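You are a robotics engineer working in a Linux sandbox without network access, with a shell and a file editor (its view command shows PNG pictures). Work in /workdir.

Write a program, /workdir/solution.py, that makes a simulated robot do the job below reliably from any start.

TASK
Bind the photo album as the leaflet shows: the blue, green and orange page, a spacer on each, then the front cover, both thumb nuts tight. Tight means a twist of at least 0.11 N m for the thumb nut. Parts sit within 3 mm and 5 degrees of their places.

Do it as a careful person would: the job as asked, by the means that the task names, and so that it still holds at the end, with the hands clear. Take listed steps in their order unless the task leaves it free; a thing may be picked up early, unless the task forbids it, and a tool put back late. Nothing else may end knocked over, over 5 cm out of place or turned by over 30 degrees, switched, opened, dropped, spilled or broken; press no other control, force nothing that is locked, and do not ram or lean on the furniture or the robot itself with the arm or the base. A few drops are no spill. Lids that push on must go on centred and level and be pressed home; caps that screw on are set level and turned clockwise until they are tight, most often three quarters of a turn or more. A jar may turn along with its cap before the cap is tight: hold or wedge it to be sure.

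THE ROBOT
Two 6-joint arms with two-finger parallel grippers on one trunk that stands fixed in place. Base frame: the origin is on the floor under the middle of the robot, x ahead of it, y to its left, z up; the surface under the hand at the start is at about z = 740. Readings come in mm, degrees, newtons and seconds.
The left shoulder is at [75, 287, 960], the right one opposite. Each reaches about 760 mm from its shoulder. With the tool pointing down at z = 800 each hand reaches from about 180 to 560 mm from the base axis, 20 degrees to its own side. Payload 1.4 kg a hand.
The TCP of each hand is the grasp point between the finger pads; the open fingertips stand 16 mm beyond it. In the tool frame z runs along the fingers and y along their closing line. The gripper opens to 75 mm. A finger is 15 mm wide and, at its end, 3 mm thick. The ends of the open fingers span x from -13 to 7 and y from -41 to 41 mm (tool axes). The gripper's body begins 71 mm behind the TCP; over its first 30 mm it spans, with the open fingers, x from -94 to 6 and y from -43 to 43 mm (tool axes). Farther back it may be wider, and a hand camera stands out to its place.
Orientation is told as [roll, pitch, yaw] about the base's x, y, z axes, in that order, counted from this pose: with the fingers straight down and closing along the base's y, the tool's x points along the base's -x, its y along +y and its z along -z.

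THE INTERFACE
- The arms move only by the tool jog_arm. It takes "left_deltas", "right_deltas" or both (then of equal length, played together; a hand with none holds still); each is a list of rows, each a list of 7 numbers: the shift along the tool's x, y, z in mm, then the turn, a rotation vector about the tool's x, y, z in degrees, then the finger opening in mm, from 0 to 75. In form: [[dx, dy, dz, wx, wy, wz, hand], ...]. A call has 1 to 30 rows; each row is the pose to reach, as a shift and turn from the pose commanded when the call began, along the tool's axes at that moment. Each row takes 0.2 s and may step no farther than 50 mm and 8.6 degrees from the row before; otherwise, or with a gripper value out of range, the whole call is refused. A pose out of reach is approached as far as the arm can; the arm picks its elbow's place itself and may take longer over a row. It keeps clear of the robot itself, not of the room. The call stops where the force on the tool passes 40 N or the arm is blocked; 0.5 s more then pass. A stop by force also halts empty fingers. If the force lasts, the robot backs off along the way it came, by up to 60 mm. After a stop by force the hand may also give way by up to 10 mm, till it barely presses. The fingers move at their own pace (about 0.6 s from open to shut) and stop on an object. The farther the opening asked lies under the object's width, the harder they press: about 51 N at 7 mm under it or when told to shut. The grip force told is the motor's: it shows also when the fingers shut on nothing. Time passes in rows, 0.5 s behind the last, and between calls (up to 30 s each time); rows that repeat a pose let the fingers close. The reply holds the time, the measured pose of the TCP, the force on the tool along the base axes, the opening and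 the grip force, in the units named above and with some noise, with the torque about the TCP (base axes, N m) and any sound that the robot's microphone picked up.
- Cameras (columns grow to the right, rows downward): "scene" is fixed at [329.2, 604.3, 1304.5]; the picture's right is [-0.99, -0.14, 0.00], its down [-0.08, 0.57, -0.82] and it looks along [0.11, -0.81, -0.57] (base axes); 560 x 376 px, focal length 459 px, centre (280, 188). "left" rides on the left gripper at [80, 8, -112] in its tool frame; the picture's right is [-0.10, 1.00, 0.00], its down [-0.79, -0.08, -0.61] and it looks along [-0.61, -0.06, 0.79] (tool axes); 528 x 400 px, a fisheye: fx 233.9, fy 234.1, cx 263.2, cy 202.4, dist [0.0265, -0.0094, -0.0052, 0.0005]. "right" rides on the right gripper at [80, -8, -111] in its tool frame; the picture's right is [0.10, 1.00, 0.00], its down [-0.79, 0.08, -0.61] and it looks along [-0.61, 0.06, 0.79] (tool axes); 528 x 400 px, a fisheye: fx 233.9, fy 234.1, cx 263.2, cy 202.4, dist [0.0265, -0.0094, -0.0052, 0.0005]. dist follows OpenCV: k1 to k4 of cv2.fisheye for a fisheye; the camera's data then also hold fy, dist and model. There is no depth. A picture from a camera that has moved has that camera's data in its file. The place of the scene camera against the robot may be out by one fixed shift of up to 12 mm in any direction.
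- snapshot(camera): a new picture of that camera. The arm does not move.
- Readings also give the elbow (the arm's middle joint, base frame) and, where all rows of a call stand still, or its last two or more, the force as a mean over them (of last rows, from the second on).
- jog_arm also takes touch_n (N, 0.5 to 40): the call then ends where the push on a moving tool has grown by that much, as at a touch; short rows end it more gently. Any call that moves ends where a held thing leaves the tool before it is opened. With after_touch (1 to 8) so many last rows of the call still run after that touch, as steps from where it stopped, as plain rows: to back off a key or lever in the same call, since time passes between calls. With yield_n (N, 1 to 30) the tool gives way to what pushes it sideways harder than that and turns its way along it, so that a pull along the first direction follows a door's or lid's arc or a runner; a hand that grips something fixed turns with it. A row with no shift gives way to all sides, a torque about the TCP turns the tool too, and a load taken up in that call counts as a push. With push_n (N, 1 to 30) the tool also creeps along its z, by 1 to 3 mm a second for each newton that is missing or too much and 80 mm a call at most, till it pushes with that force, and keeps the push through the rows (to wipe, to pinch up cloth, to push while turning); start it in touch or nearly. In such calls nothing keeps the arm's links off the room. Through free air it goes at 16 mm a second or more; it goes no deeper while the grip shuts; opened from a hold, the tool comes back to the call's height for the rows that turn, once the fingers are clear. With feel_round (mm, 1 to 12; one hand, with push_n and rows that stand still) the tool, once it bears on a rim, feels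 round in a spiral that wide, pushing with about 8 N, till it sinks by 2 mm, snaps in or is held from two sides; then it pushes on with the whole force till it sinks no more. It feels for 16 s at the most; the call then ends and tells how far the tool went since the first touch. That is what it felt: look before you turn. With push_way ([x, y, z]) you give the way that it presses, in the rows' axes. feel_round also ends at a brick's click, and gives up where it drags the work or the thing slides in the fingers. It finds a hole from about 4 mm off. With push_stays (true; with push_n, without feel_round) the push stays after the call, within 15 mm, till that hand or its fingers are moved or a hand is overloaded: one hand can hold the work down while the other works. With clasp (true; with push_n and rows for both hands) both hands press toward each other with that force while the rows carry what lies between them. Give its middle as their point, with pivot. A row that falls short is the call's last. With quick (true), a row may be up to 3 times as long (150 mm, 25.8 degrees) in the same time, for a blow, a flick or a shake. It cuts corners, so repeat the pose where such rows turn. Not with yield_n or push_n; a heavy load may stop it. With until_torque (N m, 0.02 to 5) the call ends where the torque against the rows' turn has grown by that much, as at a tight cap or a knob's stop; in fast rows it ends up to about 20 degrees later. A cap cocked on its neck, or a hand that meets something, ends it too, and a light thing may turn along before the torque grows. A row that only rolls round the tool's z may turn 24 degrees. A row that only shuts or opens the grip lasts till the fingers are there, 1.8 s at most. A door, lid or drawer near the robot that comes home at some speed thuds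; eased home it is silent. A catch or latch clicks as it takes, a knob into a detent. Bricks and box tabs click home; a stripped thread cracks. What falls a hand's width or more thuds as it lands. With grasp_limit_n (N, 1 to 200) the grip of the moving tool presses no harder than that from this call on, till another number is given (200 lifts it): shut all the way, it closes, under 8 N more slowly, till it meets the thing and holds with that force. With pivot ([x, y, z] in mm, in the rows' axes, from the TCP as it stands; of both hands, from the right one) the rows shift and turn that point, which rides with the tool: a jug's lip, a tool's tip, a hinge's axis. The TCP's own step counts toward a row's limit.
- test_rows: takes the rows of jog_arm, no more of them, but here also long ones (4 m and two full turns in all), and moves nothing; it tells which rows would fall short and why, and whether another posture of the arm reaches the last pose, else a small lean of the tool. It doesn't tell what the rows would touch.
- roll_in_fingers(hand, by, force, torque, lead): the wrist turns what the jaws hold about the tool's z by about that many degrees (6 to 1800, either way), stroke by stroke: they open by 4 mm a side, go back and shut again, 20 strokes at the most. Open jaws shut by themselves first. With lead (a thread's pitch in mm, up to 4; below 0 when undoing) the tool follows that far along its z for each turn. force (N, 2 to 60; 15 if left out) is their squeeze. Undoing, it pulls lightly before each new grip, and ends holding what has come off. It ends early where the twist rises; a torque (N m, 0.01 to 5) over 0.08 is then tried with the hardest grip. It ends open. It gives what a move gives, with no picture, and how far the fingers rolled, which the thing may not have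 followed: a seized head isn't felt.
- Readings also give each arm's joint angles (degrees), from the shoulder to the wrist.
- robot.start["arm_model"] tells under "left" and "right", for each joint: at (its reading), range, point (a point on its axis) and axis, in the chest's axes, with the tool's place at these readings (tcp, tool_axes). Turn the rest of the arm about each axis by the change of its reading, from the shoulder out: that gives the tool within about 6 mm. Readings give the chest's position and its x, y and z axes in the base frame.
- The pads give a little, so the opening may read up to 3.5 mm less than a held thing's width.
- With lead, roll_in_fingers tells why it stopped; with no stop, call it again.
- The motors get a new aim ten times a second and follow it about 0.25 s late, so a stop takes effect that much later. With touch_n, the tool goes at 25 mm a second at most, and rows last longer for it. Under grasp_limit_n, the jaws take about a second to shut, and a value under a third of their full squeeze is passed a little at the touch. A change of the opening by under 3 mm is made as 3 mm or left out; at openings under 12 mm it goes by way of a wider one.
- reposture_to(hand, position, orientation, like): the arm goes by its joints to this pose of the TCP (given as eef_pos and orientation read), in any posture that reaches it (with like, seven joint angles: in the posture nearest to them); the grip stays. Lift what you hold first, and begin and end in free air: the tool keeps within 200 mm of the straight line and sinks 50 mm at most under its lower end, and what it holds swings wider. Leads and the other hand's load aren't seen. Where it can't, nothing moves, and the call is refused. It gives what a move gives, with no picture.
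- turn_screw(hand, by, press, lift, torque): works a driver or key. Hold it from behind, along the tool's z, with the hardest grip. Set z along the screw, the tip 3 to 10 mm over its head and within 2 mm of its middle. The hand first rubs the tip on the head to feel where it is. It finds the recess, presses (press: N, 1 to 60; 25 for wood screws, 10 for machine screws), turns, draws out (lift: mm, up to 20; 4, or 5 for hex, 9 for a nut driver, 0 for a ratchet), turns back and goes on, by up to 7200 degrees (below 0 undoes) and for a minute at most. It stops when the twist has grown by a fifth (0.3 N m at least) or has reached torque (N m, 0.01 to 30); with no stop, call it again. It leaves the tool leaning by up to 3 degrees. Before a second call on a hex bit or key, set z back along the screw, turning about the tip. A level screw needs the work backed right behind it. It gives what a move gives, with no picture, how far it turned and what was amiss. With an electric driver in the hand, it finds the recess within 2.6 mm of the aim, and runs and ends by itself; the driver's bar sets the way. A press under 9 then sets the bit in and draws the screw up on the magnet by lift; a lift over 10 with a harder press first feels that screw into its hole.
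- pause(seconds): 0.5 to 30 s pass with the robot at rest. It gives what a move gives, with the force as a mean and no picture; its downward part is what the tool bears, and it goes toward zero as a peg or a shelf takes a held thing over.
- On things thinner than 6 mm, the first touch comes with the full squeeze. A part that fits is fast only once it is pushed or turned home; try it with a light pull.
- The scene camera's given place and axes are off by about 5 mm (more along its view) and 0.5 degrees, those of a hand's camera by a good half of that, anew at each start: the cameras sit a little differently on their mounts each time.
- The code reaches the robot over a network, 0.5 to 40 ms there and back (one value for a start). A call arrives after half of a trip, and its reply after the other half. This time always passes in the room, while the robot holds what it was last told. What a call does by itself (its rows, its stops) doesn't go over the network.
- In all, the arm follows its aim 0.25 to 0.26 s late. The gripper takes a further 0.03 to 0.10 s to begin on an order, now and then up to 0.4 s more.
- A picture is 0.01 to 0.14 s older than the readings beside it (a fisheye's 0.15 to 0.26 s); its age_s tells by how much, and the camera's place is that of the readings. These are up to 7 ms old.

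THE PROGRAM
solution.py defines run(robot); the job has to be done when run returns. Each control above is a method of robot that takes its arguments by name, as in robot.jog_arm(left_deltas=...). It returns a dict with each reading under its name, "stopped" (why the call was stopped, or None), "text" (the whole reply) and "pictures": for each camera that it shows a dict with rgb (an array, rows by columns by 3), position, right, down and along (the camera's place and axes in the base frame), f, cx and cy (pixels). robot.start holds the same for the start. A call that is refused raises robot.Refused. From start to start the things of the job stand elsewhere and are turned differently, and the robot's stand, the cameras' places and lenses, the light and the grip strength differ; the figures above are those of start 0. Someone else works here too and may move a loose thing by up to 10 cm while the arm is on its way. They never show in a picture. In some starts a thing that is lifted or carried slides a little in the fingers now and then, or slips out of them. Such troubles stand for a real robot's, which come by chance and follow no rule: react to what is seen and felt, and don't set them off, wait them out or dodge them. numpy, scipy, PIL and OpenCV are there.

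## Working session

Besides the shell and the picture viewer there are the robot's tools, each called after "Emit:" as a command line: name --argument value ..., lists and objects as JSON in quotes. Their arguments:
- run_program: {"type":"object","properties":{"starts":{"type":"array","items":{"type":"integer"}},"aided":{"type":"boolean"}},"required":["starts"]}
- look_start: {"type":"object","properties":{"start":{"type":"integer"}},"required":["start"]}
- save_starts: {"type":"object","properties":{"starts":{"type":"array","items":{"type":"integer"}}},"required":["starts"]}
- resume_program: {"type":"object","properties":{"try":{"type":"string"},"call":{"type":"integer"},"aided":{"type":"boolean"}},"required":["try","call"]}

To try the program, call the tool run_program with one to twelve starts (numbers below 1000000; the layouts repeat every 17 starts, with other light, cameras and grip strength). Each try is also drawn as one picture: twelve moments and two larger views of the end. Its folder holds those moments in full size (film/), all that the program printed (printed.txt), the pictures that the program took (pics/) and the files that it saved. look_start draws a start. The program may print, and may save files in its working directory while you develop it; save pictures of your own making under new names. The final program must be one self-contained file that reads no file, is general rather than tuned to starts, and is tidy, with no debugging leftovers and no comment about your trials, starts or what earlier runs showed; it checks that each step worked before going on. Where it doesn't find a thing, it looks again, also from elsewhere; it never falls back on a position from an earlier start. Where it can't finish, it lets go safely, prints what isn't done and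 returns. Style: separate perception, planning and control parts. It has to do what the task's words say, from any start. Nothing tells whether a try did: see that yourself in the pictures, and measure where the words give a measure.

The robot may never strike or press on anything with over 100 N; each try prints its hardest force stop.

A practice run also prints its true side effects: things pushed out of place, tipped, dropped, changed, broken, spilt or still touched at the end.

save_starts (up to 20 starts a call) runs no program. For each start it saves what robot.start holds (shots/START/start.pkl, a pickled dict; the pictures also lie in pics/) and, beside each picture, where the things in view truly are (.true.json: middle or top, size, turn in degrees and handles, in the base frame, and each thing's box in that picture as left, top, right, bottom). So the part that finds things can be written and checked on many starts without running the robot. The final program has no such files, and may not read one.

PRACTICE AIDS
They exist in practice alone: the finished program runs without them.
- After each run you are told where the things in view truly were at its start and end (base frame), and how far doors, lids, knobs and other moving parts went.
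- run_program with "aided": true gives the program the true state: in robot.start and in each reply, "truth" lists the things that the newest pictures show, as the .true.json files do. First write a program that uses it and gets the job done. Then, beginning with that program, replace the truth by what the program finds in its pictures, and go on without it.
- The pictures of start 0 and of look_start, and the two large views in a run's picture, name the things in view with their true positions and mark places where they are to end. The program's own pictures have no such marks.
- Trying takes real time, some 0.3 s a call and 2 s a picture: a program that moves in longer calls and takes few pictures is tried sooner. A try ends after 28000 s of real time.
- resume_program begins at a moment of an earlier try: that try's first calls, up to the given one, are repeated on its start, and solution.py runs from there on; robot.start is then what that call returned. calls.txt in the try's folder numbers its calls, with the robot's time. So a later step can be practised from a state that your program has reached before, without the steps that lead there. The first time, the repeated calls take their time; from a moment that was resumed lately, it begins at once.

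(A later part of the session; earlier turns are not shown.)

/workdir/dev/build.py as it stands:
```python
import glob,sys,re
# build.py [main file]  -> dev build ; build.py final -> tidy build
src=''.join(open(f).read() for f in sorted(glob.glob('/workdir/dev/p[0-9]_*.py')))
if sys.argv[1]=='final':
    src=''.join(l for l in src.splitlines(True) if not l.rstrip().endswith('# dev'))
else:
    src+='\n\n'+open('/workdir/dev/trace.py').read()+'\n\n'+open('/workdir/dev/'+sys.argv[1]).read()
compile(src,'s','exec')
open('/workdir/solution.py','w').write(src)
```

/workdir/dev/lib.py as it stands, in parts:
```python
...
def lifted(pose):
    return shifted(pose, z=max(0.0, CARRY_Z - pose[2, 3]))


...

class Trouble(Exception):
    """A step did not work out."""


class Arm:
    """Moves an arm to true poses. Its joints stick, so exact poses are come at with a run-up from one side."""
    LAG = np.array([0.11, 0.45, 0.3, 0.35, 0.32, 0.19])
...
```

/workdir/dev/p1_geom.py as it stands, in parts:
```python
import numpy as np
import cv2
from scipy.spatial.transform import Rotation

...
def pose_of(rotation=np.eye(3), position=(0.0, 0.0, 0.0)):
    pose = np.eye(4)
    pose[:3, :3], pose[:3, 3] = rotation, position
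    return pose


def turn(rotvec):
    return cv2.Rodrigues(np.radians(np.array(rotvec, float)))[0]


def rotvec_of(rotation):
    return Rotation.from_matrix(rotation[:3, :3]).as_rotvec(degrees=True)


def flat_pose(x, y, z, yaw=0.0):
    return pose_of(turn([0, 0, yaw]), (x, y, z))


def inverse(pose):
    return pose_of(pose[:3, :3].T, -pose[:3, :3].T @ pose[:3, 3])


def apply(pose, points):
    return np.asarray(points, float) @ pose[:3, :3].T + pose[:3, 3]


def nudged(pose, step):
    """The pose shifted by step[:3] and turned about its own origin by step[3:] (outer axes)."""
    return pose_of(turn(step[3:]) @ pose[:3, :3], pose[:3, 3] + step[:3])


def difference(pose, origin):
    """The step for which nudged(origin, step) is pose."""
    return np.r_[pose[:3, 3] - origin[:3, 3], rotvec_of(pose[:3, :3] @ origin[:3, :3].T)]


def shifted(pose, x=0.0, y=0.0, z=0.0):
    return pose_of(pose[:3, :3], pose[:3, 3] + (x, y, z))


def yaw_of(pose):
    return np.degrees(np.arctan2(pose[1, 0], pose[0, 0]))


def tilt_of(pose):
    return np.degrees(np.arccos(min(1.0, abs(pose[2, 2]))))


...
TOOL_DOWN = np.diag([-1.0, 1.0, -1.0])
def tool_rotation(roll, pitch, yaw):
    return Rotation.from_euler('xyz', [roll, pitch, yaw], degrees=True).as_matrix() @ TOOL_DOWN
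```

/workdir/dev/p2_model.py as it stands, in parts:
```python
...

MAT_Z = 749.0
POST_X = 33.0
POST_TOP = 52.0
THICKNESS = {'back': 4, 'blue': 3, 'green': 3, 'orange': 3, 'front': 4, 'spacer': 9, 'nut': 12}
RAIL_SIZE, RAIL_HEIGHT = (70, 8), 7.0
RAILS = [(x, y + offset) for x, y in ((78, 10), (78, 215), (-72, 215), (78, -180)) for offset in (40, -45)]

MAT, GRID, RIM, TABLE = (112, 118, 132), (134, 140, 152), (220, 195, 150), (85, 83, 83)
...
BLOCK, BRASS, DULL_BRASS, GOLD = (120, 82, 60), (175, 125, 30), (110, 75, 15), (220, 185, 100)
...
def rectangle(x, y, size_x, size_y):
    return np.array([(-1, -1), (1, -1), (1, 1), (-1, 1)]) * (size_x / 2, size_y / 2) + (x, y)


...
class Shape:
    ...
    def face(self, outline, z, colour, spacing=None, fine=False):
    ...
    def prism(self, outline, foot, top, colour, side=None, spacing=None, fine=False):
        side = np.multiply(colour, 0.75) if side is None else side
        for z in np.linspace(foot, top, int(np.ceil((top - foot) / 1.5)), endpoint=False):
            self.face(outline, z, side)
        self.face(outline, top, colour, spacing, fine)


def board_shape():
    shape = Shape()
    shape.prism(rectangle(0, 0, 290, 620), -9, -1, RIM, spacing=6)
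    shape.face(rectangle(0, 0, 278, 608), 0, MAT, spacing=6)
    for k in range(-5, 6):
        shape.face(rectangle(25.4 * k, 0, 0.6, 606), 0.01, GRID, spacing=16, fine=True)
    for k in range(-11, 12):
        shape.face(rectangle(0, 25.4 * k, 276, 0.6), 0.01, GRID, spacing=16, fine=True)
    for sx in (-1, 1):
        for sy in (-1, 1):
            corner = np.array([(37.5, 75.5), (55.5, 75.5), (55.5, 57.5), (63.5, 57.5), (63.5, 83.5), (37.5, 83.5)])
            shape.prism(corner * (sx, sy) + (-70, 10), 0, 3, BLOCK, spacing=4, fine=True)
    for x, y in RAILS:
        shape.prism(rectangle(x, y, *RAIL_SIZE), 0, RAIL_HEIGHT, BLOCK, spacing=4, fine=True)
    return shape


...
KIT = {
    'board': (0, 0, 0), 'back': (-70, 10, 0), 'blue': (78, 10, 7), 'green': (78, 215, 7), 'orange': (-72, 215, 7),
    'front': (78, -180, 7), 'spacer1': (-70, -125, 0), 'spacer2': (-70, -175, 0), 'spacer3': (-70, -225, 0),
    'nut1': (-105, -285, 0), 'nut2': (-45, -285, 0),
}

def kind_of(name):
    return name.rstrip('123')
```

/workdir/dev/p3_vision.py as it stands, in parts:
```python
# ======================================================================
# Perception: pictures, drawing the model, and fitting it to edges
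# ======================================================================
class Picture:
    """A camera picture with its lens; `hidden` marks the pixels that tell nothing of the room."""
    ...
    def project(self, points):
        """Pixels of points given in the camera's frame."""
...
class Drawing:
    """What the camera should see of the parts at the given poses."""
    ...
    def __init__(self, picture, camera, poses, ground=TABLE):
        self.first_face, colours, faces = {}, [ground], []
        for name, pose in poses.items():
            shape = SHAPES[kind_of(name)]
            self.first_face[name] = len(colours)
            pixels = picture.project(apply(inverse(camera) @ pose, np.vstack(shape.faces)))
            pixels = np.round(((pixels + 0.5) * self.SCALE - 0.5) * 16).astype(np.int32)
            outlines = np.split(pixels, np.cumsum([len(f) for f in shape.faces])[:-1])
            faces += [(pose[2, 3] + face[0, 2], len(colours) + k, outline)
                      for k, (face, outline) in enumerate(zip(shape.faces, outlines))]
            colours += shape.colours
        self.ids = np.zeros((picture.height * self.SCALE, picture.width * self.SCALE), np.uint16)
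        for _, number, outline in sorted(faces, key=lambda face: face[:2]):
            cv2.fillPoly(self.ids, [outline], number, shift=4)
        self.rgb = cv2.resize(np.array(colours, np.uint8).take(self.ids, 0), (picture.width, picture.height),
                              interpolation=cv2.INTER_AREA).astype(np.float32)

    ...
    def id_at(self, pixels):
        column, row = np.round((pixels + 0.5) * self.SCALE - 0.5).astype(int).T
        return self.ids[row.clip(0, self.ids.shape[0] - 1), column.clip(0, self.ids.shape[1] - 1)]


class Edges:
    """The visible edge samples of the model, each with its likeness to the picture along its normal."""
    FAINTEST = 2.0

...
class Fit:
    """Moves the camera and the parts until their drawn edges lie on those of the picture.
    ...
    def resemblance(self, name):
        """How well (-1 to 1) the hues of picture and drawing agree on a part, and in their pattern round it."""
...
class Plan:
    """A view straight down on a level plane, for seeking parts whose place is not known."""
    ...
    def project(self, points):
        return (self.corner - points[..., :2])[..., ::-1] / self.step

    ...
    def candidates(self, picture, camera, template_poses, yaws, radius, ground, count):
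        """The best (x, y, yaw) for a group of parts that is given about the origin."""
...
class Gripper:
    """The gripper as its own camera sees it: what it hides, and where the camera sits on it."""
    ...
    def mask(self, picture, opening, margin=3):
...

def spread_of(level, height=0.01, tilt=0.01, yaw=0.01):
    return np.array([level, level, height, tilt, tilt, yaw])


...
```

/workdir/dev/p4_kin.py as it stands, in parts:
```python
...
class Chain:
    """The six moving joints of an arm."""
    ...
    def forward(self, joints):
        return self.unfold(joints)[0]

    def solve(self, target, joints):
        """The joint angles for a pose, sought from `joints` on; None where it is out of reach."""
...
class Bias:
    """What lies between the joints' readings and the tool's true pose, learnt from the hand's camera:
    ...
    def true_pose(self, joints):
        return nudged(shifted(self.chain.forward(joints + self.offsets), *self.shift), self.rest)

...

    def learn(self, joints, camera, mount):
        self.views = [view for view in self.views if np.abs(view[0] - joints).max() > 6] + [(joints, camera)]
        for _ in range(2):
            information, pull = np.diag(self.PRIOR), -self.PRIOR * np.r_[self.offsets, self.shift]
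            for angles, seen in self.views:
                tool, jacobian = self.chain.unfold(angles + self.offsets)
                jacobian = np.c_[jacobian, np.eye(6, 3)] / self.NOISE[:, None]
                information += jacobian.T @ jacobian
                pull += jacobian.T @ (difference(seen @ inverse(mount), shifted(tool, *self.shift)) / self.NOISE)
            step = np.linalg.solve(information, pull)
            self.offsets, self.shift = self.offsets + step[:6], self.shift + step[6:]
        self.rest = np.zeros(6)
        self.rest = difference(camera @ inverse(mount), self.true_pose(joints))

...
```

```bash
cd /workdir/runs; python - <<'E'
import pickle,numpy as np
np.set_printoptions(precision=2,suppress=True,linewidth=170)
L=pickle.load(open('007_start2/log.pkl','rb'))+pickle.load(open('009_start2/log.pkl','rb'))
for e in L:
    if e['tag']=='look' and e['name'] in('align','in','low','down','stuck'):
        print(e['call'],e['side'][0],e['held'],e['name'],e['joints']-e['aim'],e['joints'],e['poses'][e['held']][:3,3])
E
grep -n -B3 -A6 STUCK 009_start2/printed.txt | cut -c1-150 | head -70
```

```text
34 r blue align [ 0.1  -0.57 -0.03  0.18  0.36  0.14] [ 47.77  27.31 106.45  38.08  99.66  45.86] [313.56 -24.87 802.42]
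36 r blue align [ 0.08 -0.49 -0.24  0.4   0.3   0.23] [ 47.68  27.44 105.99  38.64  99.45  46.  ] [313.62 -24.68 803.33]
38 r blue align [ 0.05 -0.34 -0.37  0.38  0.21  0.09] [ 47.66  27.72 105.72  38.65  99.35  45.79] [314.07 -24.07 802.77]
40 r blue in [-0.05 -0.21 -0.41  0.43  0.12  0.02] [ 47.62  28.56 106.54  36.99  99.35  45.75] [314.15 -24.57 794.55]
42 r blue low [-0.02 -0.27 -0.69  0.85  0.2   0.07] [ 47.64  33.34 109.08  29.67  99.35  45.77] [315.2  -24.4  756.66]
44 r blue down [-0.11 -0.47 -0.64  0.83  0.12 -0.  ] [ 47.71  33.73 109.48  28.75  99.36  45.82] [315.14 -24.58 753.  ]
61 r spacer1 align [ 0.06 -0.29 -0.54  0.58  0.35  0.29] [48.13 48.82 71.64 60.98 88.59 47.4 ] [311.22  39.46 803.06]
63 r spacer1 align [ 0.12 -0.45 -0.27  0.34  0.32  0.29] [48.26 48.59 72.04 60.6  88.53 47.33] [310.29  40.3  802.79]
65 r spacer1 in [ 0.1  -0.31 -0.37  0.56  0.4   0.18] [48.11 49.27 72.66 59.57 88.38 47.18] [310.34  39.06 795.13]
67 r spacer1 low [ 0.14 -0.35 -0.57  0.74  0.42  0.34] [48.17 52.39 75.33 53.64 88.39 47.24] [310.34  38.77 760.24]
69 r spacer1 down [ 0.02 -0.52 -0.25  0.57  0.21  0.25] [48.19 53.01 75.4  52.96 88.26 46.87] [310.4   39.44 755.82]
87 l green align [ 0.17 -0.41 -0.27  0.23  0.38  0.25] [48.32 41.65 83.75 53.99 89.65 52.73] [314.   -24.15 802.79]
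89 l green in [ 0.07 -0.36 -0.36  0.42  0.23  0.11] [48.28 42.33 84.38 52.83 89.63 52.69] [313.81 -23.53 795.66]
91 l green low [-0.02 -2.61 -1.71  3.86  0.14  0.09] [48.21 42.84 84.9  51.71 89.57 52.63] [313.99 -23.49 790.8 ]
93 l green down [-0.   -3.34 -1.97  4.83 -0.08 -0.06] [48.27 41.32 87.46 49.09 89.5  52.58] [313.84 -23.4  791.27]
111 r spacer2 align [ 0.17 -0.59 -0.05  0.14  0.5   0.34] [48.32 49.04 71.18 61.49 88.59 47.29] [310.58  39.92 803.04]
113 r spacer2 in [ 0.04 -0.24 -0.65  0.74  0.32  0.22] [48.14 49.98 71.29 60.8  88.23 47.  ] [311.03  39.3  795.88]
115 r spacer2 stuck [ 0.02 -0.81 -1.05  1.52  0.43  0.19] [48.16 50.2  71.84 59.82 88.31 47.02] [311.24  39.63 791.89]
119 r spacer2 down [-0.01 -0.19 -0.85  0.9   0.11  0.15] [48.14 52.57 73.33 56.17 88.09 46.99] [311.32  39.65 767.63]
137 l orange align [ 0.14 -0.41 -0.24  0.27  0.34  0.2 ] [46.54 37.62 90.97 51.04 89.14 82.16] [314.1  -24.02 802.37]
139 l orange in [ 0.1  -0.43 -0.38  0.39  0.35  0.17] [46.48 38.31 91.39 49.92 89.14 82.1 ] [314.81 -24.   796.43]
142 l orange down [ 0.19 -0.62 -0.32  0.43  0.46  0.24] [46.52 40.19 93.02 46.31 89.12 82.14] [315.1  -23.42 777.3 ]
160 r spacer3 align [ 0.05 -0.3  -0.36  0.34  0.24  0.23] [48.06 49.06 71.46 60.85 88.54 46.93] [311.67  39.76 801.7 ]
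162 r spacer3 in [ 0.1  -0.4  -0.52  0.48  0.36  0.3 ] [48.08 49.47 71.96 59.79 88.54 46.96] [312.22  40.45 796.5 ]
165 r spacer3 down [ 0.06 -0.5  -0.46  0.55  0.38  0.29] [48.06 50.74 73.64 56.85 88.54 46.94] [311.71  39.77 779.75]
181 r front align [ 0.06 -0.31 -0.38  0.33  0.31  0.03] [42.3  34.16 95.47 46.33 93.9  40.87] [314.56 -23.78 802.37]
183 r front in [ 0.08 -0.22 -0.44  0.34  0.14 -0.12] [42.28 35.39 95.35 45.73 93.86 40.88] [315.5  -23.91 794.85]
196 r front down [-0.03 -0.43 -1.    1.21 -0.07  0.03] [42.22 35.34 96.52 44.07 93.55 40.99] [315.31 -23.83 790.79]
214 r nut1 align [ 0.23 -0.61 -0.04  0.23  0.56  0.26] [51.65 43.39 81.25 56.34 89.12 50.83] [278.24  38.11 803.48]
12-[113] look in surprise [ 0.26 -0.29  0.1  -0.01 -0.05  0.01] room [1229.      0.65] held [ 0.02 -0.    0.01 -0.04  0.04  0.01] [61.    0.67] F [-0.
13-[113] holes [ 0.49 -0.75 -4.85  0.49 -0.83 -5.04]
14-[114] down 28.08 18.08 23.9 [-0.4  1.1  3.6]
15:[114] STUCK
16-[115] look stuck surprise [-0.23 -0.04  0.17  0.04  0.06  0.  ] room [1202.      0.66] held [ 0.01 -0.01  0.01  0.03  0.   -0.01] [61.    0.61] F [
17-[115] holes [ 0.7  -0.41 24.1   0.7  -0.52 24.07]
18-[117] down 18.84 8.84 9.36 [-0.2 -0.6  0.2]
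19-[118] down 9.36 -0.64 -0.16 [-0.2  0.3  1.5]
20-[119] look down surprise [ 0.69 -0.27 -0.24 -0.01  0.08 -0.04] room [1107.      0.55] held [-0.16 -0.07  0.23  0.05 -0.15 -0.1 ] [42.    0.76] F [-
21-[119] holes [ 0.77 -0.31 -0.03  0.79 -0.57 -0.32]
```

```bash
cd /workdir/dev; mkdir -p old; cp p*.py old/
python - <<'E'
import re
s=open('p1_geom.py').read()
s=s.replace("import numpy as np\nimport cv2\n","from collections import namedtuple\n\nimport cv2\nimport numpy as np\n")
s=s.replace('''# ======================================================================
# Geometry helpers''','''class Trouble(Exception):
    """A step did not work out."""


# ======================================================================
# Geometry helpers''')
s=s.rstrip('\n')+'''


def heading_of(tool):
    return yaw_of(tool @ pose_of(TOOL_DOWN))


'''
open('p1_geom.py','w').write(s)

s=open('p2_model.py').read()
s=s.replace("MAT_Z = 749.0\n","TABLE_Z, MAT_Z = 740.0, 749.0\n")
s=s.replace('''RAIL_SIZE, RAIL_HEIGHT = (70, 8), 7.0
RAILS = [(x, y + offset) for x, y in ((78, 10), (78, 215), (-72, 215), (78, -180)) for offset in (40, -45)]
''','''SIZE = {'back': (110, 150), 'blue': (106, 146), 'green': (106, 146), 'orange': (106, 146), 'front': (110, 150),
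        'spacer': (106, 18), 'nut': (20, 20)}
BOARD_SIZE = (290, 620)
RACKS, RACK_HEIGHT = ((78, 10), (78, 215), (-72, 215), (78, -180)), 7.0
''')
s=s.replace("shape.prism(rectangle(0, 0, 290, 620), -9","shape.prism(rectangle(0, 0, *BOARD_SIZE), -9")
s=s.replace('''    for x, y in RAILS:
        shape.prism(rectangle(x, y, *RAIL_SIZE), 0, RAIL_HEIGHT, BLOCK, spacing=4, fine=True)
''','''    for x, y in RACKS:
        for offset in (40, -45):
            shape.prism(rectangle(x, y + offset, 70, 8), 0, RACK_HEIGHT, BLOCK, spacing=4, fine=True)
''')
s=s.replace('''

def kind_of(name):
    return name.rstrip('123')
''','''
# Where each part belongs, in the back cover's frame and in the order of work.
ALBUM = {
    'blue': (0, 0, 4), 'spacer1': (0, 64, 7), 'green': (0, 0, 16), 'spacer2': (0, 64, 19), 'orange': (0, 0, 28),
    'spacer3': (0, 64, 31), 'front': (0, 0, 40), 'nut1': (-POST_X, 64, 44), 'nut2': (POST_X, 64, 44),
}
POSTS = np.array([(-POST_X, 64, 0), (POST_X, 64, 0)])
HOLES = {'blue': POSTS, 'green': POSTS, 'orange': POSTS, 'front': POSTS,
         'spacer': POSTS - (0, 64, 0), 'nut': np.zeros((1, 3))}


def kind_of(name):
    return name.rstrip('123')


def footprint(kind, margin=0.0):
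    """Points that cover a part's underside and a margin round it."""
    x, y = (np.linspace(-half, half, int(half / 1.5) + 2) for half in np.divide(SIZE[kind], 2) + margin)
    return np.array([(a, b, 0) for a in x for b in y])


def hole_misses(kind, pose, target):
    """From where a part's holes would be at the target to where they are, whichever way round is nearer."""
    holes, wanted = apply(pose, HOLES[kind]), apply(target, HOLES[kind])
    ways = (holes - wanted, holes[::-1] - wanted) if kind == 'spacer' else (holes - wanted,)
    return min(ways, key=np.linalg.norm)
''')
s=s.rstrip('\n')+'\n\n\n'
open('p2_model.py','w').write(s)

s=open('p3_vision.py').read()
s=s.replace('''        self.first_face, colours, faces = {}, [ground], []
''','''        self.first_face, colours, faces = {}, [ground], []
        self.heights = [TABLE_Z]
''')
s=s.replace('''            colours += shape.colours
''','''            colours += shape.colours
            self.heights += [pose[2, 3] + face[0, 2] for face in shape.faces]
''')
s=s.replace('''column.clip(0, self.ids.shape[1] - 1)]

''','''column.clip(0, self.ids.shape[1] - 1)]

    def height_at(self, pixels):
        return np.take(self.heights, self.id_at(pixels))

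''',1)
s=s[:s.index('def spread_of')].rstrip('\n')+'\n\n\n'
open('p3_vision.py','w').write(s)
E
cat > p3_world.py <<'E'
# ======================================================================
# Perception: finding the things and keeping track of them
# ======================================================================

def spread_of(level, height=0.01, tilt=0.01, yaw=0.01):
    return np.array([level, level, height, tilt, tilt, yaw])


CAMERA_NEAR, CAMERA_FAR = spread_of(3, 3, 1, 1), spread_of(15, 15, 4, 4)
LYING, LOOSE, GRIPPED = spread_of(4, 0.5, 0.4, 4), spread_of(6, 4, 3, 6), spread_of(1.5, 1.5, 2, 2)
NUT_LYING, NUT_GRIPPED, NUT_ON_POST = spread_of(4), spread_of(1.5), spread_of(0.3, 3)
STACKED = spread_of(0.3, yaw=0.3)

# For each kind, the least that a picture must offer: edge samples in view, their support for a part
# that is being followed, and their support and the likeness of the colours for a part that is sought.
Proof = namedtuple('Proof', 'count followed sought pattern')
PROOFS = {
    'back': Proof(30, 0.4, 0.55, 0.7), 'front': Proof(70, 0.36, 0.37, 0.84),
    'blue': Proof(70, 0.42, 0.48, 0.73), 'green': Proof(70, 0.4, 0.42, 0.72), 'orange': Proof(70, 0.42, 0.48, 0.73),
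    'spacer': Proof(25, 0.45, 0.62, 0.85), 'nut': Proof(10, 0.25, 0.45, 0.76),
}


def confirmed(fit, name, sought=False):
    """Whether the picture bears out a part where the fit has put it."""
    proof = PROOFS[kind_of(name)]
    (count, support), (hue, pattern) = fit.support(name), fit.resemblance(name)
    if count < proof.count or hue < 0.6:
        return False
    return support >= proof.sought and pattern >= proof.pattern if sought else support >= proof.followed


def find_board(picture, camera, layout):
    """The pose of the board, on which things lie as in `layout`, if the camera is where it is thought to be."""
    plan = Plan((430, 0, MAT_Z + 4), (330, 620), 5)
    for x, y, yaw in plan.candidates(picture, camera, layout, np.arange(-32, 33, 4), (300, 360), TABLE, 4):
        board = flat_pose(x, y, MAT_Z, yaw)
        poses = {name: board @ pose for name, pose in layout.items()}
        fit = Fit(picture, camera, poses, {'camera': CAMERA_FAR}, Fit.WIDE)
        count, support = fit.support(*layout)
        if count > 400 and support > 0.42:
            return camera @ inverse(fit.camera) @ board
    return None


def guesses_for(picture, camera, others, name):
    """Poses on the board and round it where the picture looks much like a part."""
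    kind, board, eye = kind_of(name), others['board'], camera[:3, 3]
    step, period, radius = {'nut': (1.5, 10, 16), 'spacer': (2.0, 180, 62)}.get(kind, (3.0, 360, 100))
    level = MAT_Z + KIT[name][2]
    plan = Plan((*board[:2, 3], level + THICKNESS[kind]), (250, 420), step)
    ground = Drawing(picture, camera, others)
    for x, y, yaw in plan.candidates(picture, camera, {name: np.eye(4)}, np.arange(0, period, 10), (radius,) * 2, MAT, 8):
        under = picture.project(apply(inverse(camera) @ flat_pose(x, y, level, yaw), footprint(kind, -4)))
        z = np.percentile(ground.height_at(under), 60 if kind == 'nut' else 95)
        top = eye + ((x, y, plan.z) - eye) * (z + THICKNESS[kind] - eye[2]) / (plan.z - eye[2])
        if apply(inverse(board), top)[0] < BOARD_SIZE[0] / 2 + 15:
            yield flat_pose(top[0], top[1], z, yaw)


def search(picture, camera, others, name, likely):
    """Seeks a part among the `others`, also at the `likely` poses; gives its pose or None."""
    kind = kind_of(name)
    twins = [pose[:3, 3] for other, pose in others.items() if kind_of(other) == kind]
    best, best_score = None, 0.0
    for guess in [*likely, *guesses_for(picture, camera, others, name)]:
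        spread = NUT_LYING if kind == 'nut' else LOOSE
        fit = Fit(picture, camera, {**others, name: guess}, {name: spread}, Fit.COARSE[1:], [name])
        pose, score = fit.poses[name], fit.support(name)[1] + fit.resemblance(name)[1]
        say('  candidate', name, pose[:3, 3], yaw_of(pose), tilt_of(pose), np.r_[fit.support(name), fit.resemblance(name)]) if score > 0.9 else None  # dev
        if score > best_score and confirmed(fit, name, sought=True) \
                and all(np.linalg.norm(pose[:3, 3] - twin) > 8 for twin in twins):
            best, best_score = pose, score
    return best


class Scene:
    """Where the things are. The `unsure` ones have to be sought before a hand goes for them."""

    def __init__(self):
        self.poses = {name: flat_pose(*place) for name, place in KIT.items()}
        self.unsure, self.stacked = set(KIT) - {'board'}, ['back']
        self.held = self.in_hand = None

    def layout(self):
        return {name: inverse(self.poses['board']) @ pose for name, pose in self.poses.items()}

    def place_board(self, pose):
        board = flat_pose(pose[0, 3], pose[1, 3], MAT_Z, yaw_of(pose))
        self.poses = {name: board @ on_board for name, on_board in self.layout().items()}

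    def without(self, name):
        return {other: pose for other, pose in self.poses.items() if other != name}

    def goal(self, name):
        back = self.poses['back']
        return flat_pose(back[0, 3], back[1, 3], MAT_Z, yaw_of(back)) @ flat_pose(*ALBUM[name])

    def on_posts(self, name):
        misses = hole_misses(kind_of(name), self.poses[name], self.goal(name))
        return np.linalg.norm(misses[:, :2], axis=1).max() < 2.8 and misses[:, 2].max() < POST_TOP - ALBUM[name][2] - 1.5

    def height(self, name):
        """How far a part's holes are above their places."""
        return hole_misses(kind_of(name), self.poses[name], self.goal(name))[:, 2].max()

    def in_place(self, name):
        return self.on_posts(name) and (kind_of(name) == 'nut' or self.height(name) < 1.8)

    def follow(self, arm):
        """Carries the held part along with the arm's readings."""
        if self.held:
            self.poses[self.held] = arm.pose @ self.in_hand

    def update(self, picture, arm, spreads, needed=(), sought=False):
        """Fits the arm's camera, the held part and the parts in `spreads` to a picture, and keeps what it bears
        out. Gives the names of those that it does not; a wider fit is tried first if one of them is `needed`."""
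        self.follow(arm)
        spreads = {**{name: STACKED for name in {'back', *self.stacked[-2:]} - self.unsure}, **spreads}
        if self.held:
            spreads[self.held] = NUT_GRIPPED if kind_of(self.held) == 'nut' else GRIPPED
        room = [name for name in self.poses if name != self.held]
        first = Fit.MEDIUM if arm.bias.knows(arm.joints) else Fit.COARSE
        for levels, camera_spread, slack in ((first, CAMERA_NEAR, 1), (Fit.WIDE, CAMERA_FAR, 3)):
            free = {'camera': camera_spread, **{name: spread * slack for name, spread in spreads.items()}}
            fit = Fit(picture, arm.camera, self.poses, free, levels, held=self.held)
            count, support = fit.support(*room)
            unseen = {name for name in spreads if not confirmed(fit, name, sought)}
            report_look(self, arm, fit, spreads, needed, unseen, count, support)  # dev
            if count > 150 and support > 0.4 and not unseen.intersection(needed):
                break
        if count < 150 or support < 0.33:
            self.unsure.add('board')
            raise Trouble('the board is not where it was')
        arm.bias.learn(arm.joints, fit.camera, arm.gripper.mount)
        self.poses.update({name: fit.poses[name] for name in spreads if name not in unseen})
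        if self.held and self.held not in unseen:
            self.in_hand = inverse(arm.pose) @ self.poses[self.held]
        return unseen


E
python - <<'E'
s=open('/workdir/dev/p4_kin.py').read()
s=s.replace('''    def learn(self, joints''','''    def knows(self, joints):
        """Whether the last picture was taken near this posture."""
        return bool(self.views) and np.abs(self.views[-1][0] - joints).max() < 12

    def learn(self, joints''')
open('/workdir/dev/p4_kin.py','w').write(s)
E
cat > p5_plan.py <<'E'
# ======================================================================
# Planning: grasps, carries, places to put things down, and views
# ======================================================================

FINGERTIP = 15.6
TRAVEL_Z = MAT_Z + POST_TOP + 47
FINGER_ROOM = 18.0
LEANS = (0, 7, 14, 21, 28, -10)

# For each kind: the handle's middle on the face that it stands on, its width, the yaws at which the
# fingers can close on it, and the turns about the upright that make no difference to the part.
Handle = namedtuple('Handle', 'foot width yaws turns')
HANDLES = {
    'blue': Handle((-12, -4, 3), 26.0, range(0, 360, 15), (0,)),
    'green': Handle((-12, -4, 3), 24.5, range(0, 360, 90), (0,)),
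    'orange': Handle((-12, -4, 3), 26.0, range(30, 360, 60), (0,)),
    'front': Handle((13, -8, 4), 38.0, (0, 180), (0,)),
    'spacer': Handle((0, 0, 0), 18.0, (0, 180), (0, 180)),
    'nut': Handle((0, 0, 1.5), 20.0, range(0, 360, 30), range(0, 360, 30)),
}

# An arm takes a part with a grasp and brings it to `end`, which is on the posts or on the way there.
Carry = namedtuple('Carry', 'cost arm grasp end')


def grasp_pose(kind, yaw, lean):
    """The tool's pose in a part's frame, with the fingertips just clear of the face under the handle."""
    rotation = tool_rotation(0, -lean, yaw)
    contact = np.array([1.3 + 0.1 * lean, 0, FINGERTIP])
    lowest = min((rotation @ ((x, 0, FINGERTIP) - contact))[2] for x in (-3.9, 6.8))
    return pose_of(rotation, np.add(HANDLES[kind].foot, (0, 0, 1.0 - lowest)) - rotation @ contact)


def raised(tool):
    return shifted(tool, z=max(0.0, TRAVEL_Z - tool[2, 3]))


class Relief:
    """How high the known things stand, anywhere on the table."""

    def __init__(self, poses):
        self.board = poses['board']
        self.plan = Plan(self.board[:3, 3], (300, 460), 2.0)
        self.drawing = Drawing(self.plan, np.eye(4), poses)

    def under(self, points):
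        return self.drawing.height_at(self.plan.project(points))

    def hinders(self, tool, opening):
        """Whether something stands where the fingers are to be."""
        side = opening / 2 + 4
        tips = apply(tool, [(x, y, FINGERTIP - max(0, -4 - x)) for x in range(-16, 9, 3) for y in np.linspace(-side, side, 17)])
        return np.any(self.under(tips) > tips[:, 2] + 1.0)

    def resting_places(self, kind):
        """Free places for a part: pages and covers go on a rack, the small parts on the mat."""
        if kind in ('nut', 'spacer'):
            places = [(x, y, 0, yaw) for x in range(-115, 116, 15) for y in range(-280, 281, 15)
                      for yaw in ((0,) if kind == 'nut' else (0, 90))]
        else:
            places = [(x, y, RACK_HEIGHT, yaw) for x, y in RACKS for yaw in range(0, 360, 30)]
        inner, outer = footprint(kind), footprint(kind, 16 if kind in ('nut', 'spacer') else 0)
        poses = [self.board @ flat_pose(*place) for place in places]
        return [pose for pose in poses if self.under(apply(pose, outer)).max() < pose[2, 3] + 0.5
                and (pose[2, 3] > MAT_Z + 1 or self.under(apply(pose, inner)).min() > MAT_Z - 0.5)]


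def grasp_costs(arms, kind, pose, relief=None):
    """{(arm, yaw, lean): cost} of the grasps with which a part can be reached at this pose, and lifted."""
    costs = {}
    for yaw in HANDLES[kind].yaws:
        for lean in LEANS:
            tool = pose @ grasp_pose(kind, yaw, lean)
            extra = abs(heading_of(tool)) / 90 + (tilt_of(tool) / 20) ** 2
            if relief and relief.hinders(tool, HANDLES[kind].width + FINGER_ROOM):
                extra += 20 if relief.hinders(tool, HANDLES[kind].width + 6) else 4
            for arm in arms:
                strain = arm.bias.strain(tool)
                if strain < np.inf:
                    strain += arm.bias.strain(raised(tool))
                if strain < np.inf:
                    costs[arm, yaw, lean] = strain / 2 + extra
    return costs


def best_carry(kind, at_start, at_end, end):
    best = Carry(np.inf, None, None, None)
    for (arm, yaw, lean), cost in at_start.items():
        for twist in HANDLES[kind].turns:
            total = cost + at_end.get((arm, (yaw + twist) % 360, lean), np.inf)
            if total < best.cost:
                best = Carry(total, arm, grasp_pose(kind, yaw, lean), end @ flat_pose(0, 0, 0, twist))
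    return best


def plan_carry(arms, scene, name):
    """The next carry that brings a part towards its goal, and whether it ends there. Where no grasp of
    either hand suits both ends, the part is put down on the way, to be taken anew."""
    kind, start, goal = kind_of(name), scene.poses[name], scene.goal(name)
    relief = Relief(scene.without(name))
    at_start = grasp_costs(arms, kind, start, None if scene.on_posts(name) else relief)
    at_goal = grasp_costs(arms, kind, goal)
    if kind == 'nut':
        at_goal = {(arm, yaw, lean): cost for (arm, yaw, lean), cost in at_goal.items() if lean == 0
                   and all((arm, (yaw - turned) % 360, 0) in at_goal for turned in (30, 60, 90))}
    best, direct = best_carry(kind, at_start, at_goal, goal), True
    detour = 4.0
    if best.cost > detour + min(at_start.values(), default=0) + min(at_goal.values(), default=0):
        places = relief.resting_places(kind)
        if kind in ('nut', 'spacer'):
            places.sort(key=lambda pose: max(np.linalg.norm((pose[:3, 3] - arm.chain.points[0])[:2]) for arm in arms))
            places = places[:24:3]
        for place in places:
            at_place = grasp_costs(arms, kind, place)
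            first, second = best_carry(kind, at_start, at_place, place), best_carry(kind, at_place, at_goal, goal)
            if first.cost + second.cost + detour < best.cost:
                best, direct = first._replace(cost=first.cost + second.cost + detour), False
    if best.arm is None:
        raise Trouble(f'no hand can bring {name} to its place')
    return best, direct


def nearest_rest(arm, scene):
    """The nearest free place at which an arm can put down what it holds."""
    here, kind = scene.poses[scene.held], kind_of(scene.held)
    places = [place @ flat_pose(0, 0, 0, twist) for place in Relief(scene.without(scene.held)).resting_places(kind)
              for twist in HANDLES[kind].turns]
    for place in sorted(places, key=lambda place: np.linalg.norm(difference(place, here))):
        tool = place @ inverse(scene.in_hand)
        if arm.bias.strain(tool) + arm.bias.strain(raised(tool)) < 8:
            return place
    raise Trouble(f'there is no place to put down {scene.held}')


def on_nut(seat, heading):
    """The tool's pose for turning a nut; it stays a little higher than the seat asks, clear of the cover."""
    return flat_pose(seat[0, 3], seat[1, 3], seat[2, 3] + 2.0, heading) @ grasp_pose('nut', 0, 0)


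def plan_turning(arms, seat):
    """The arm that turns a nut best, and the headings at which its strokes begin and end."""
    headings, options = np.arange(-165, 166, 15), []
    for arm in arms:
        strains = np.array([arm.bias.strain(on_nut(seat, heading)) + arm.bias.strain(raised(on_nut(seat, heading)))
                            for heading in headings])
        for count in range(6, 14):
            options += [(strains[k:k + count].max() / 2 - count, arm, headings[k + count - 1], headings[k])
                        for k in range(len(headings) - count + 1)]
    cost, arm, first, last = min(options, key=lambda option: option[0])
    if cost == np.inf:
        raise Trouble('no hand can turn the nut')
    return arm, first, last


def plan_view(arms, point, height):
    """An arm and a tool pose `height` above the mat, from which the camera looks past the fingertips at a point."""
    options = []
    for arm in arms:
        for yaw in range(-60, 61, 20):
            for lean in (0, 12, 24, -12, -24):
                rotation = tool_rotation(0, -lean, yaw)
                sight = rotation @ -arm.gripper.mount[:3, 3]
                tool = pose_of(rotation, (point[0], point[1], MAT_Z) + sight * height / sight[2])
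                options.append((arm.bias.strain(tool) + abs(yaw) / 60 + (lean / 14) ** 2, arm, tool))
    cost, arm, tool = min(options, key=lambda option: option[0])
    if cost == np.inf:
        raise Trouble(f'no camera can be aimed at {np.round(point[:2])}')
    return arm, tool


def search_points(scene, name):
    """Where to look for a part: where it was last seen, round that, and then all over the board."""
    last = scene.poses[name][:3, 3]
    near = [last + step for step in ((0, 0, 0), (-70, 0, 0), (20, 80, 0), (20, -80, 0))]
    return near + list(apply(scene.poses['board'], [(x, y, 0) for y in (0, -260, 260) for x in (-110, 50)]))


E
cat > p6_arm.py <<'E'
# ======================================================================
# Control: one arm
# ======================================================================

class Arm:
    """Moves an arm to true poses. Its joints stick, so exact poses are come at with a run-up from one side."""
    LAG = np.array([0.11, 0.45, 0.3, 0.35, 0.32, 0.19])
    RUN_UP = np.array([0.8, 1.6, 1.6, 1.6, 1.2, 1.0])

    def __init__(self, robot, side):
        self.robot, self.side = robot, side
        chest = pose_of(np.array(robot.start['chest axes']).T, robot.start['chest position'])
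        self.chain = Chain(robot.start['arm_model'][side], chest)
        self.bias = Bias(self.chain)
        self.note(robot.start)
        self.aim, self.grip, self.sense = self.joints, 75.0, np.ones(6)
        self.parked = False
        camera = Picture(robot.start['pictures'][side]).told_pose
        self.gripper = Gripper(inverse(self.chain.forward(self.joints)) @ camera)

    def note(self, reply):
        told = pose_of(tool_rotation(*reply[f'{self.side}_orientation']), reply[f'{self.side}_eef_pos'])
        rounded = np.array(reply[f'{self.side}_joint angles'])[self.chain.used]
        exact = self.chain.solve(told, rounded)
        self.joints = rounded if exact is None else exact
        self.opening = reply[f'{self.side}_opening']
        self.force = np.array(reply[f'{self.side}_wrist_force'])  # dev
        self.twist = reply[f'{self.side}_ft_torque'][2]

    @property
    def pose(self):
        return self.bias.true_pose(self.joints)

    @property
    def camera(self):
        return self.pose @ self.gripper.mount

    def picture(self):
        picture = Picture(self.robot.snapshot(camera=self.side)['pictures'][self.side])
        trace('snapshot', self, None)  # dev
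        self.gripper.mask(picture, self.opening)
        return picture

    def joints_for(self, pose):
        joints = self.bias.joints_for(pose, self.chain.zero)
        if joints is None or np.any(joints < self.chain.low) or np.any(joints > self.chain.high):
            raise Trouble(f'the {self.side} arm does not reach {np.round(pose[:3, 3])}')
        return joints

    def send(self, aims, expected=None, **options):
        """Plays one row for each set of joint angles. Gives True if the `expected` stop came."""
        self.parked = False
        for first in range(0, len(aims), 30):
            command = inverse(self.chain.forward(self.aim))
            steps = [command @ self.chain.forward(aim) for aim in aims[first:first + 30]]
            rows = [[*map(float, np.r_[step[:3, 3], rotvec_of(step)]), float(self.grip)] for step in steps]
            try:
                reply = self.robot.jog_arm(**{f'{self.side}_deltas': rows}, **options)
            except self.robot.Refused as refusal:
                raise Trouble(f'the {self.side} arm refused a move: {refusal}')
            self.note(reply)
            self.aim = self.joints if reply['stopped'] else aims[first + len(rows) - 1]
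            trace('jog', self, reply, rows=len(rows))  # dev
            if reply['stopped']:
                if expected and expected in reply['stopped']:
                    return True
                raise Trouble(f'the {self.side} arm {reply["stopped"]}')
        return False

    def line(self, start, end, pace):
        """Joint angles, row by row, that take the tool straight from one posture to another at `pace` mm a row."""
        first, last = self.chain.forward(start), self.chain.forward(end)
        way = difference(last, first)
        count = int(np.ceil(max(np.linalg.norm(way[:3]) / pace, np.linalg.norm(way[3:]) / 5.5,
                                np.abs(end - start).max() / 5, 1)))
        shares = np.arange(1, count) / count
        if pace > 10:
            shares = (shares + 0.5 - 0.5 * np.cos(np.pi * shares)) / 2
        aims = []
        for share in shares:
            between = start + share * (end - start)
            aim = self.chain.solve(nudged(first, share * way), between)
            aims.append(between if aim is None else aim)
        return aims + [end]

    def aims_for(self, poses):
        """Joint angles to command for a row of poses, each a little beyond by what the joint will lag."""
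        aims, last = [], self.aim
        for pose in poses:
            joints = self.joints_for(pose)
            aims.append(joints + self.LAG * np.tanh((joints - last) / 0.5))
            last = joints
        return aims

    def go(self, legs):
        """Goes through (joint angles, pace) legs and comes to rest."""
        aims = [self.aim]
        for aim, pace in legs:
            aims += self.line(aims[-1], aim, pace)
        self.send(aims[1:] + aims[-1:])

    def move(self, *poses, pace=28.0):
        self.go([(aim, pace) for aim in self.aims_for(poses)])

    def settle(self, pose, via=()):
        """Comes down on a pose in free air so that each joint's friction acts the same way every time."""
        joints = self.joints_for(pose)
        rise = self.joints_for(shifted(pose, z=8)) - joints
        self.sense = np.r_[1, np.sign(rise[1:4]), 1, 1]
        aim = joints - self.LAG * self.sense
        above = aim + rise + self.RUN_UP * self.sense
        self.go([(on_way, 28.0) for on_way in self.aims_for(via)] + [(above, 20.0)] * 3 + [(aim, 2.5)])
        drift = self.joints - joints
        self.aim = self.aim + np.clip(drift * (0.4 if np.abs(drift).max() < 0.6 else 1.0), -1.5, 1.5)

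    def sink(self, pose, pace=2.0):
        """Goes on downward after settle()."""
        self.go([(self.joints_for(pose) - self.LAG * self.sense, pace)])

    def set_grip(self, opening):
        self.grip = opening
        self.send([self.aim] * 2)

    def swing(self, poses, grip, **options):
        """Sets the grip, then goes quickly through poses that are a row apart."""
        self.grip = grip
        return self.send([self.aim] + self.aims_for(poses), quick=True, **options)

    def rise(self):
        here = self.pose
        if here[2, 3] < TRAVEL_Z - 3:
            self.move(shifted(here, z=min(15, TRAVEL_Z - here[2, 3])), raised(here), pace=10)

    def park(self):
        if not self.parked:
            outward = 1 if self.side == 'left' else -1
            self.move(raised(self.pose), pose_of(tool_rotation(0, 0, 20 * outward), (270, 400 * outward, 960)))
            self.parked = True


E
cat > p7_job.py <<'E'
# ======================================================================
# Control: the job
# ======================================================================

class Job:
    ATTEMPTS = 10
    VIEW_HEIGHT = 170.0
    TWIST = 0.2  # N m; well over what counts as tight, since the reading is coarse

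    def __init__(self, robot):
        self.robot = robot
        self.arms = [Arm(robot, 'left'), Arm(robot, 'right')]
        self.arm = self.arms[0]
        self.scene = Scene()

    # ---- the order of work

    def steps(self):
        """(what is to be done, the method that tries it once and tells whether it is done, its subject)"""
        steps = [('find the kit', self.find_kit, None)]
        steps += [(f'calibrate the {arm.side} hand', self.calibrate, arm) for arm in self.arms]
        for name in ALBUM:
            steps.append((f'put on {name}', self.put_on, name))
            if kind_of(name) == 'nut':
                steps.append((f'tighten {name}', self.tighten, name))
        return steps + [('try nut1 once more', self.tighten, 'nut1')]

    def run(self, steps):
        while steps and self.persist(*steps[0]):
            steps.pop(0)
            checkpoint(self, len(steps))  # dev
        for arm in sorted(self.arms, key=lambda arm: arm is not self.arm):
            try:
                arm.park()
            except Trouble as trouble:
                print(f'Could not park: {trouble}')
        print('Not done: ' + ', '.join(step[0] for step in steps) if steps else 'The album is bound.')

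    def persist(self, what, method, subject):
        for _ in range(self.ATTEMPTS):
            say('=====', what)  # dev
            try:
                if method(subject):
                    return True
            except Trouble as trouble:
                print(f'Trying to {what}: {trouble}')
                self.let_go()
        return False

    def let_go(self):
        """Frees the working hand and lifts it clear; a part in mid-air is put down first."""
        arm, scene = self.arm, self.scene
        try:
            arm.set_grip(arm.grip)
            scene.follow(arm)
            if scene.held and arm.opening > 6 and not scene.on_posts(scene.held):
                arm.rise()
                self.put_down(nearest_rest(arm, scene), guided=False)
        except Trouble as trouble:
            print(f'Putting down: {trouble}')
        if scene.held:
            scene.follow(arm)
            scene.unsure.add(scene.held)
            scene.held = None
        try:
            arm.set_grip(min(75.0, max(arm.grip, arm.opening + 12)))
            arm.rise()
        except Trouble as trouble:
            print(f'Letting go: {trouble}')

    # ---- looking

    def use(self, arm):
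        for other in self.arms:
            if other is not arm:
                other.park()
        self.arm = arm
        return arm

    def view(self, arms, point, height):
        arm, tool = plan_view(arms, point, height)
        self.use(arm).grip = 75.0
        arm.move(raised(arm.pose), raised(tool), tool)

    def look(self, name=None, spread=None):
        """Takes a picture, which has to bear out the part named or else the one that is held."""
        scene = self.scene
        if scene.held and self.arm.opening < 6:
            raise Trouble(f'{scene.held} has left the fingers')
        spreads = {} if name is None else {name: spread}
        needed = [name or scene.held] if name or scene.held else []
        for missing in scene.update(self.arm.picture(), self.arm, spreads, needed).intersection(needed):
            scene.unsure.add(missing)
            raise Trouble(f'{missing} is not where it should be')

    def find_kit(self, _):
        """Places the board by the pictures of the start, or else by new ones."""
        boards = {}
        for arm in self.arms:
            picture = Picture(self.robot.start['pictures'][arm.side])
            arm.gripper.mask(picture, arm.opening, margin=8)
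            board = find_board(picture, picture.told_pose, self.scene.layout())
            if board is not None:
                boards[arm] = board
        if not boards:
            return self.find_board()
        mean = np.mean([(*board[:2, 3], MAT_Z, yaw_of(board)) for board in boards.values()], axis=0)
        self.scene.place_board(flat_pose(*mean))
        for arm, board in boards.items():
            arm.bias.learn(arm.joints, flat_pose(*mean) @ inverse(board) @ arm.camera, arm.gripper.mount)
        return True

    def find_board(self):
        for point in ((430, 0), (400, -160), (400, 160), (520, 0)):
            self.view(self.arms, point, 220.0)
            board = find_board(self.arm.picture(), self.arm.camera, self.scene.layout())
            if board is not None:
                self.scene.place_board(board)
                self.scene.unsure = set(self.scene.poses) - {'board', *self.scene.stacked[1:]}
                return True
        raise Trouble('the board is not in view')

    def calibrate(self, arm):
        """Surveys the kit with a hand's camera, and measures how that camera sits by the fingers in its pictures."""
        scene = self.scene
        self.make_sure('board')
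        self.view([arm], scene.poses['back'][:3, 3] + (50, 0, 0), self.VIEW_HEIGHT)
        spreads = {name: NUT_LYING if kind_of(name) == 'nut' else LYING for name in scene.unsure}
        scene.unsure &= scene.update(arm.picture(), arm, spreads, sought=True)
        self.view([arm], scene.poses['back'][:3, 3], 75.0)
        views = []
        for opening in (75.0, 40.0, 20.0):
            arm.set_grip(opening)
            views.append((arm.picture(), arm.opening))
        share = arm.gripper.calibrate(views)
        say('calibration', share, difference(arm.gripper.mount, arm.gripper.told_mount))  # dev
        if share < 0.4:
            arm.gripper.mount = arm.gripper.told_mount
            raise Trouble('the fingers do not show clearly')
        self.look()
        return True

    def make_sure(self, name):
        """Seeks a thing from several sides, unless its place is known."""
        scene = self.scene
        if name not in scene.unsure:
            return
        if name == 'board':
            self.find_board()
            return
        likely = [scene.poses[name]] + ([scene.goal(name)] if name in ALBUM else [])
        for point in search_points(scene, name):
            try:
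                self.view(self.arms, point, self.VIEW_HEIGHT - 30)
            except Trouble as trouble:
                print(f'Looking for {name}: {trouble}')
                continue
            picture = self.arm.picture()
            scene.update(picture, self.arm, {})
            pose = search(picture, self.arm.camera, scene.without(name), name, likely)
            if pose is not None:
                say('found', name, pose[:3, 3], yaw_of(pose), tilt_of(pose), 'moved', difference(pose, scene.poses[name]))  # dev
                scene.poses[name] = pose
                scene.unsure.remove(name)
                return
        raise Trouble(f'{name} is nowhere in view')

    # ---- moving the parts

    def put_on(self, name):
        scene = self.scene
        for thing in ('board', 'back', name):
            self.make_sure(thing)
        if not scene.in_place(name):
            carry, direct = plan_carry(self.arms, scene, name)
            say('carry', carry.arm.side, carry.cost, 'direct' if direct else 'relay', carry.end[:3, 3], yaw_of(carry.end), 'lean', tilt_of(carry.grasp), 'heading', heading_of(scene.poses[name] @ carry.grasp), heading_of(carry.end @ carry.grasp))  # dev
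            self.use(carry.arm)
            self.take(name, carry.grasp)
            if not direct:
                self.put_down(carry.end)
                return False
            self.thread(inverse(scene.goal(name)) @ carry.end)
        if scene.in_place(name):
            scene.stacked.append(name)
        return scene.in_place(name)

    def take(self, name, grasp):
        arm, scene, kind = self.arm, self.scene, kind_of(name)
        width, spread = HANDLES[kind].width, NUT_LYING if kind == 'nut' else LYING
        tool = scene.poses[name] @ grasp
        cramped = Relief(scene.without(name)).hinders(tool, width + FINGER_ROOM) and not scene.on_posts(name)
        arm.grip = width + (8.0 if cramped else FINGER_ROOM)
        via = [raised(arm.pose), raised(tool)]
        for above, tolerance in ((25.0, 4.5), (0.0, 1.5)):
            for _ in range(4):
                arm.settle(shifted(scene.poses[name] @ grasp, z=above), via)
                self.look(name, spread)
                via, miss = (), difference(arm.pose, shifted(scene.poses[name] @ grasp, z=above))
                say('grasp miss', miss)  # dev
                if np.abs(miss[:3]).max() < tolerance:
                    break
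            else:
                raise Trouble(f'the fingers do not get round {name}')
        arm.set_grip(0.0)
        say('closed', arm.opening)  # dev
        if not width - 5 < arm.opening < width + 1.5:
            scene.unsure.add(name)
            raise Trouble(f'the grip on {name} is {arm.opening:.0f} mm wide')
        self.look(name, spread)
        scene.held, scene.in_hand = name, inverse(arm.pose) @ scene.poses[name]

    def holding(self, pose):
        """The tool's pose that brings the held part to a pose."""
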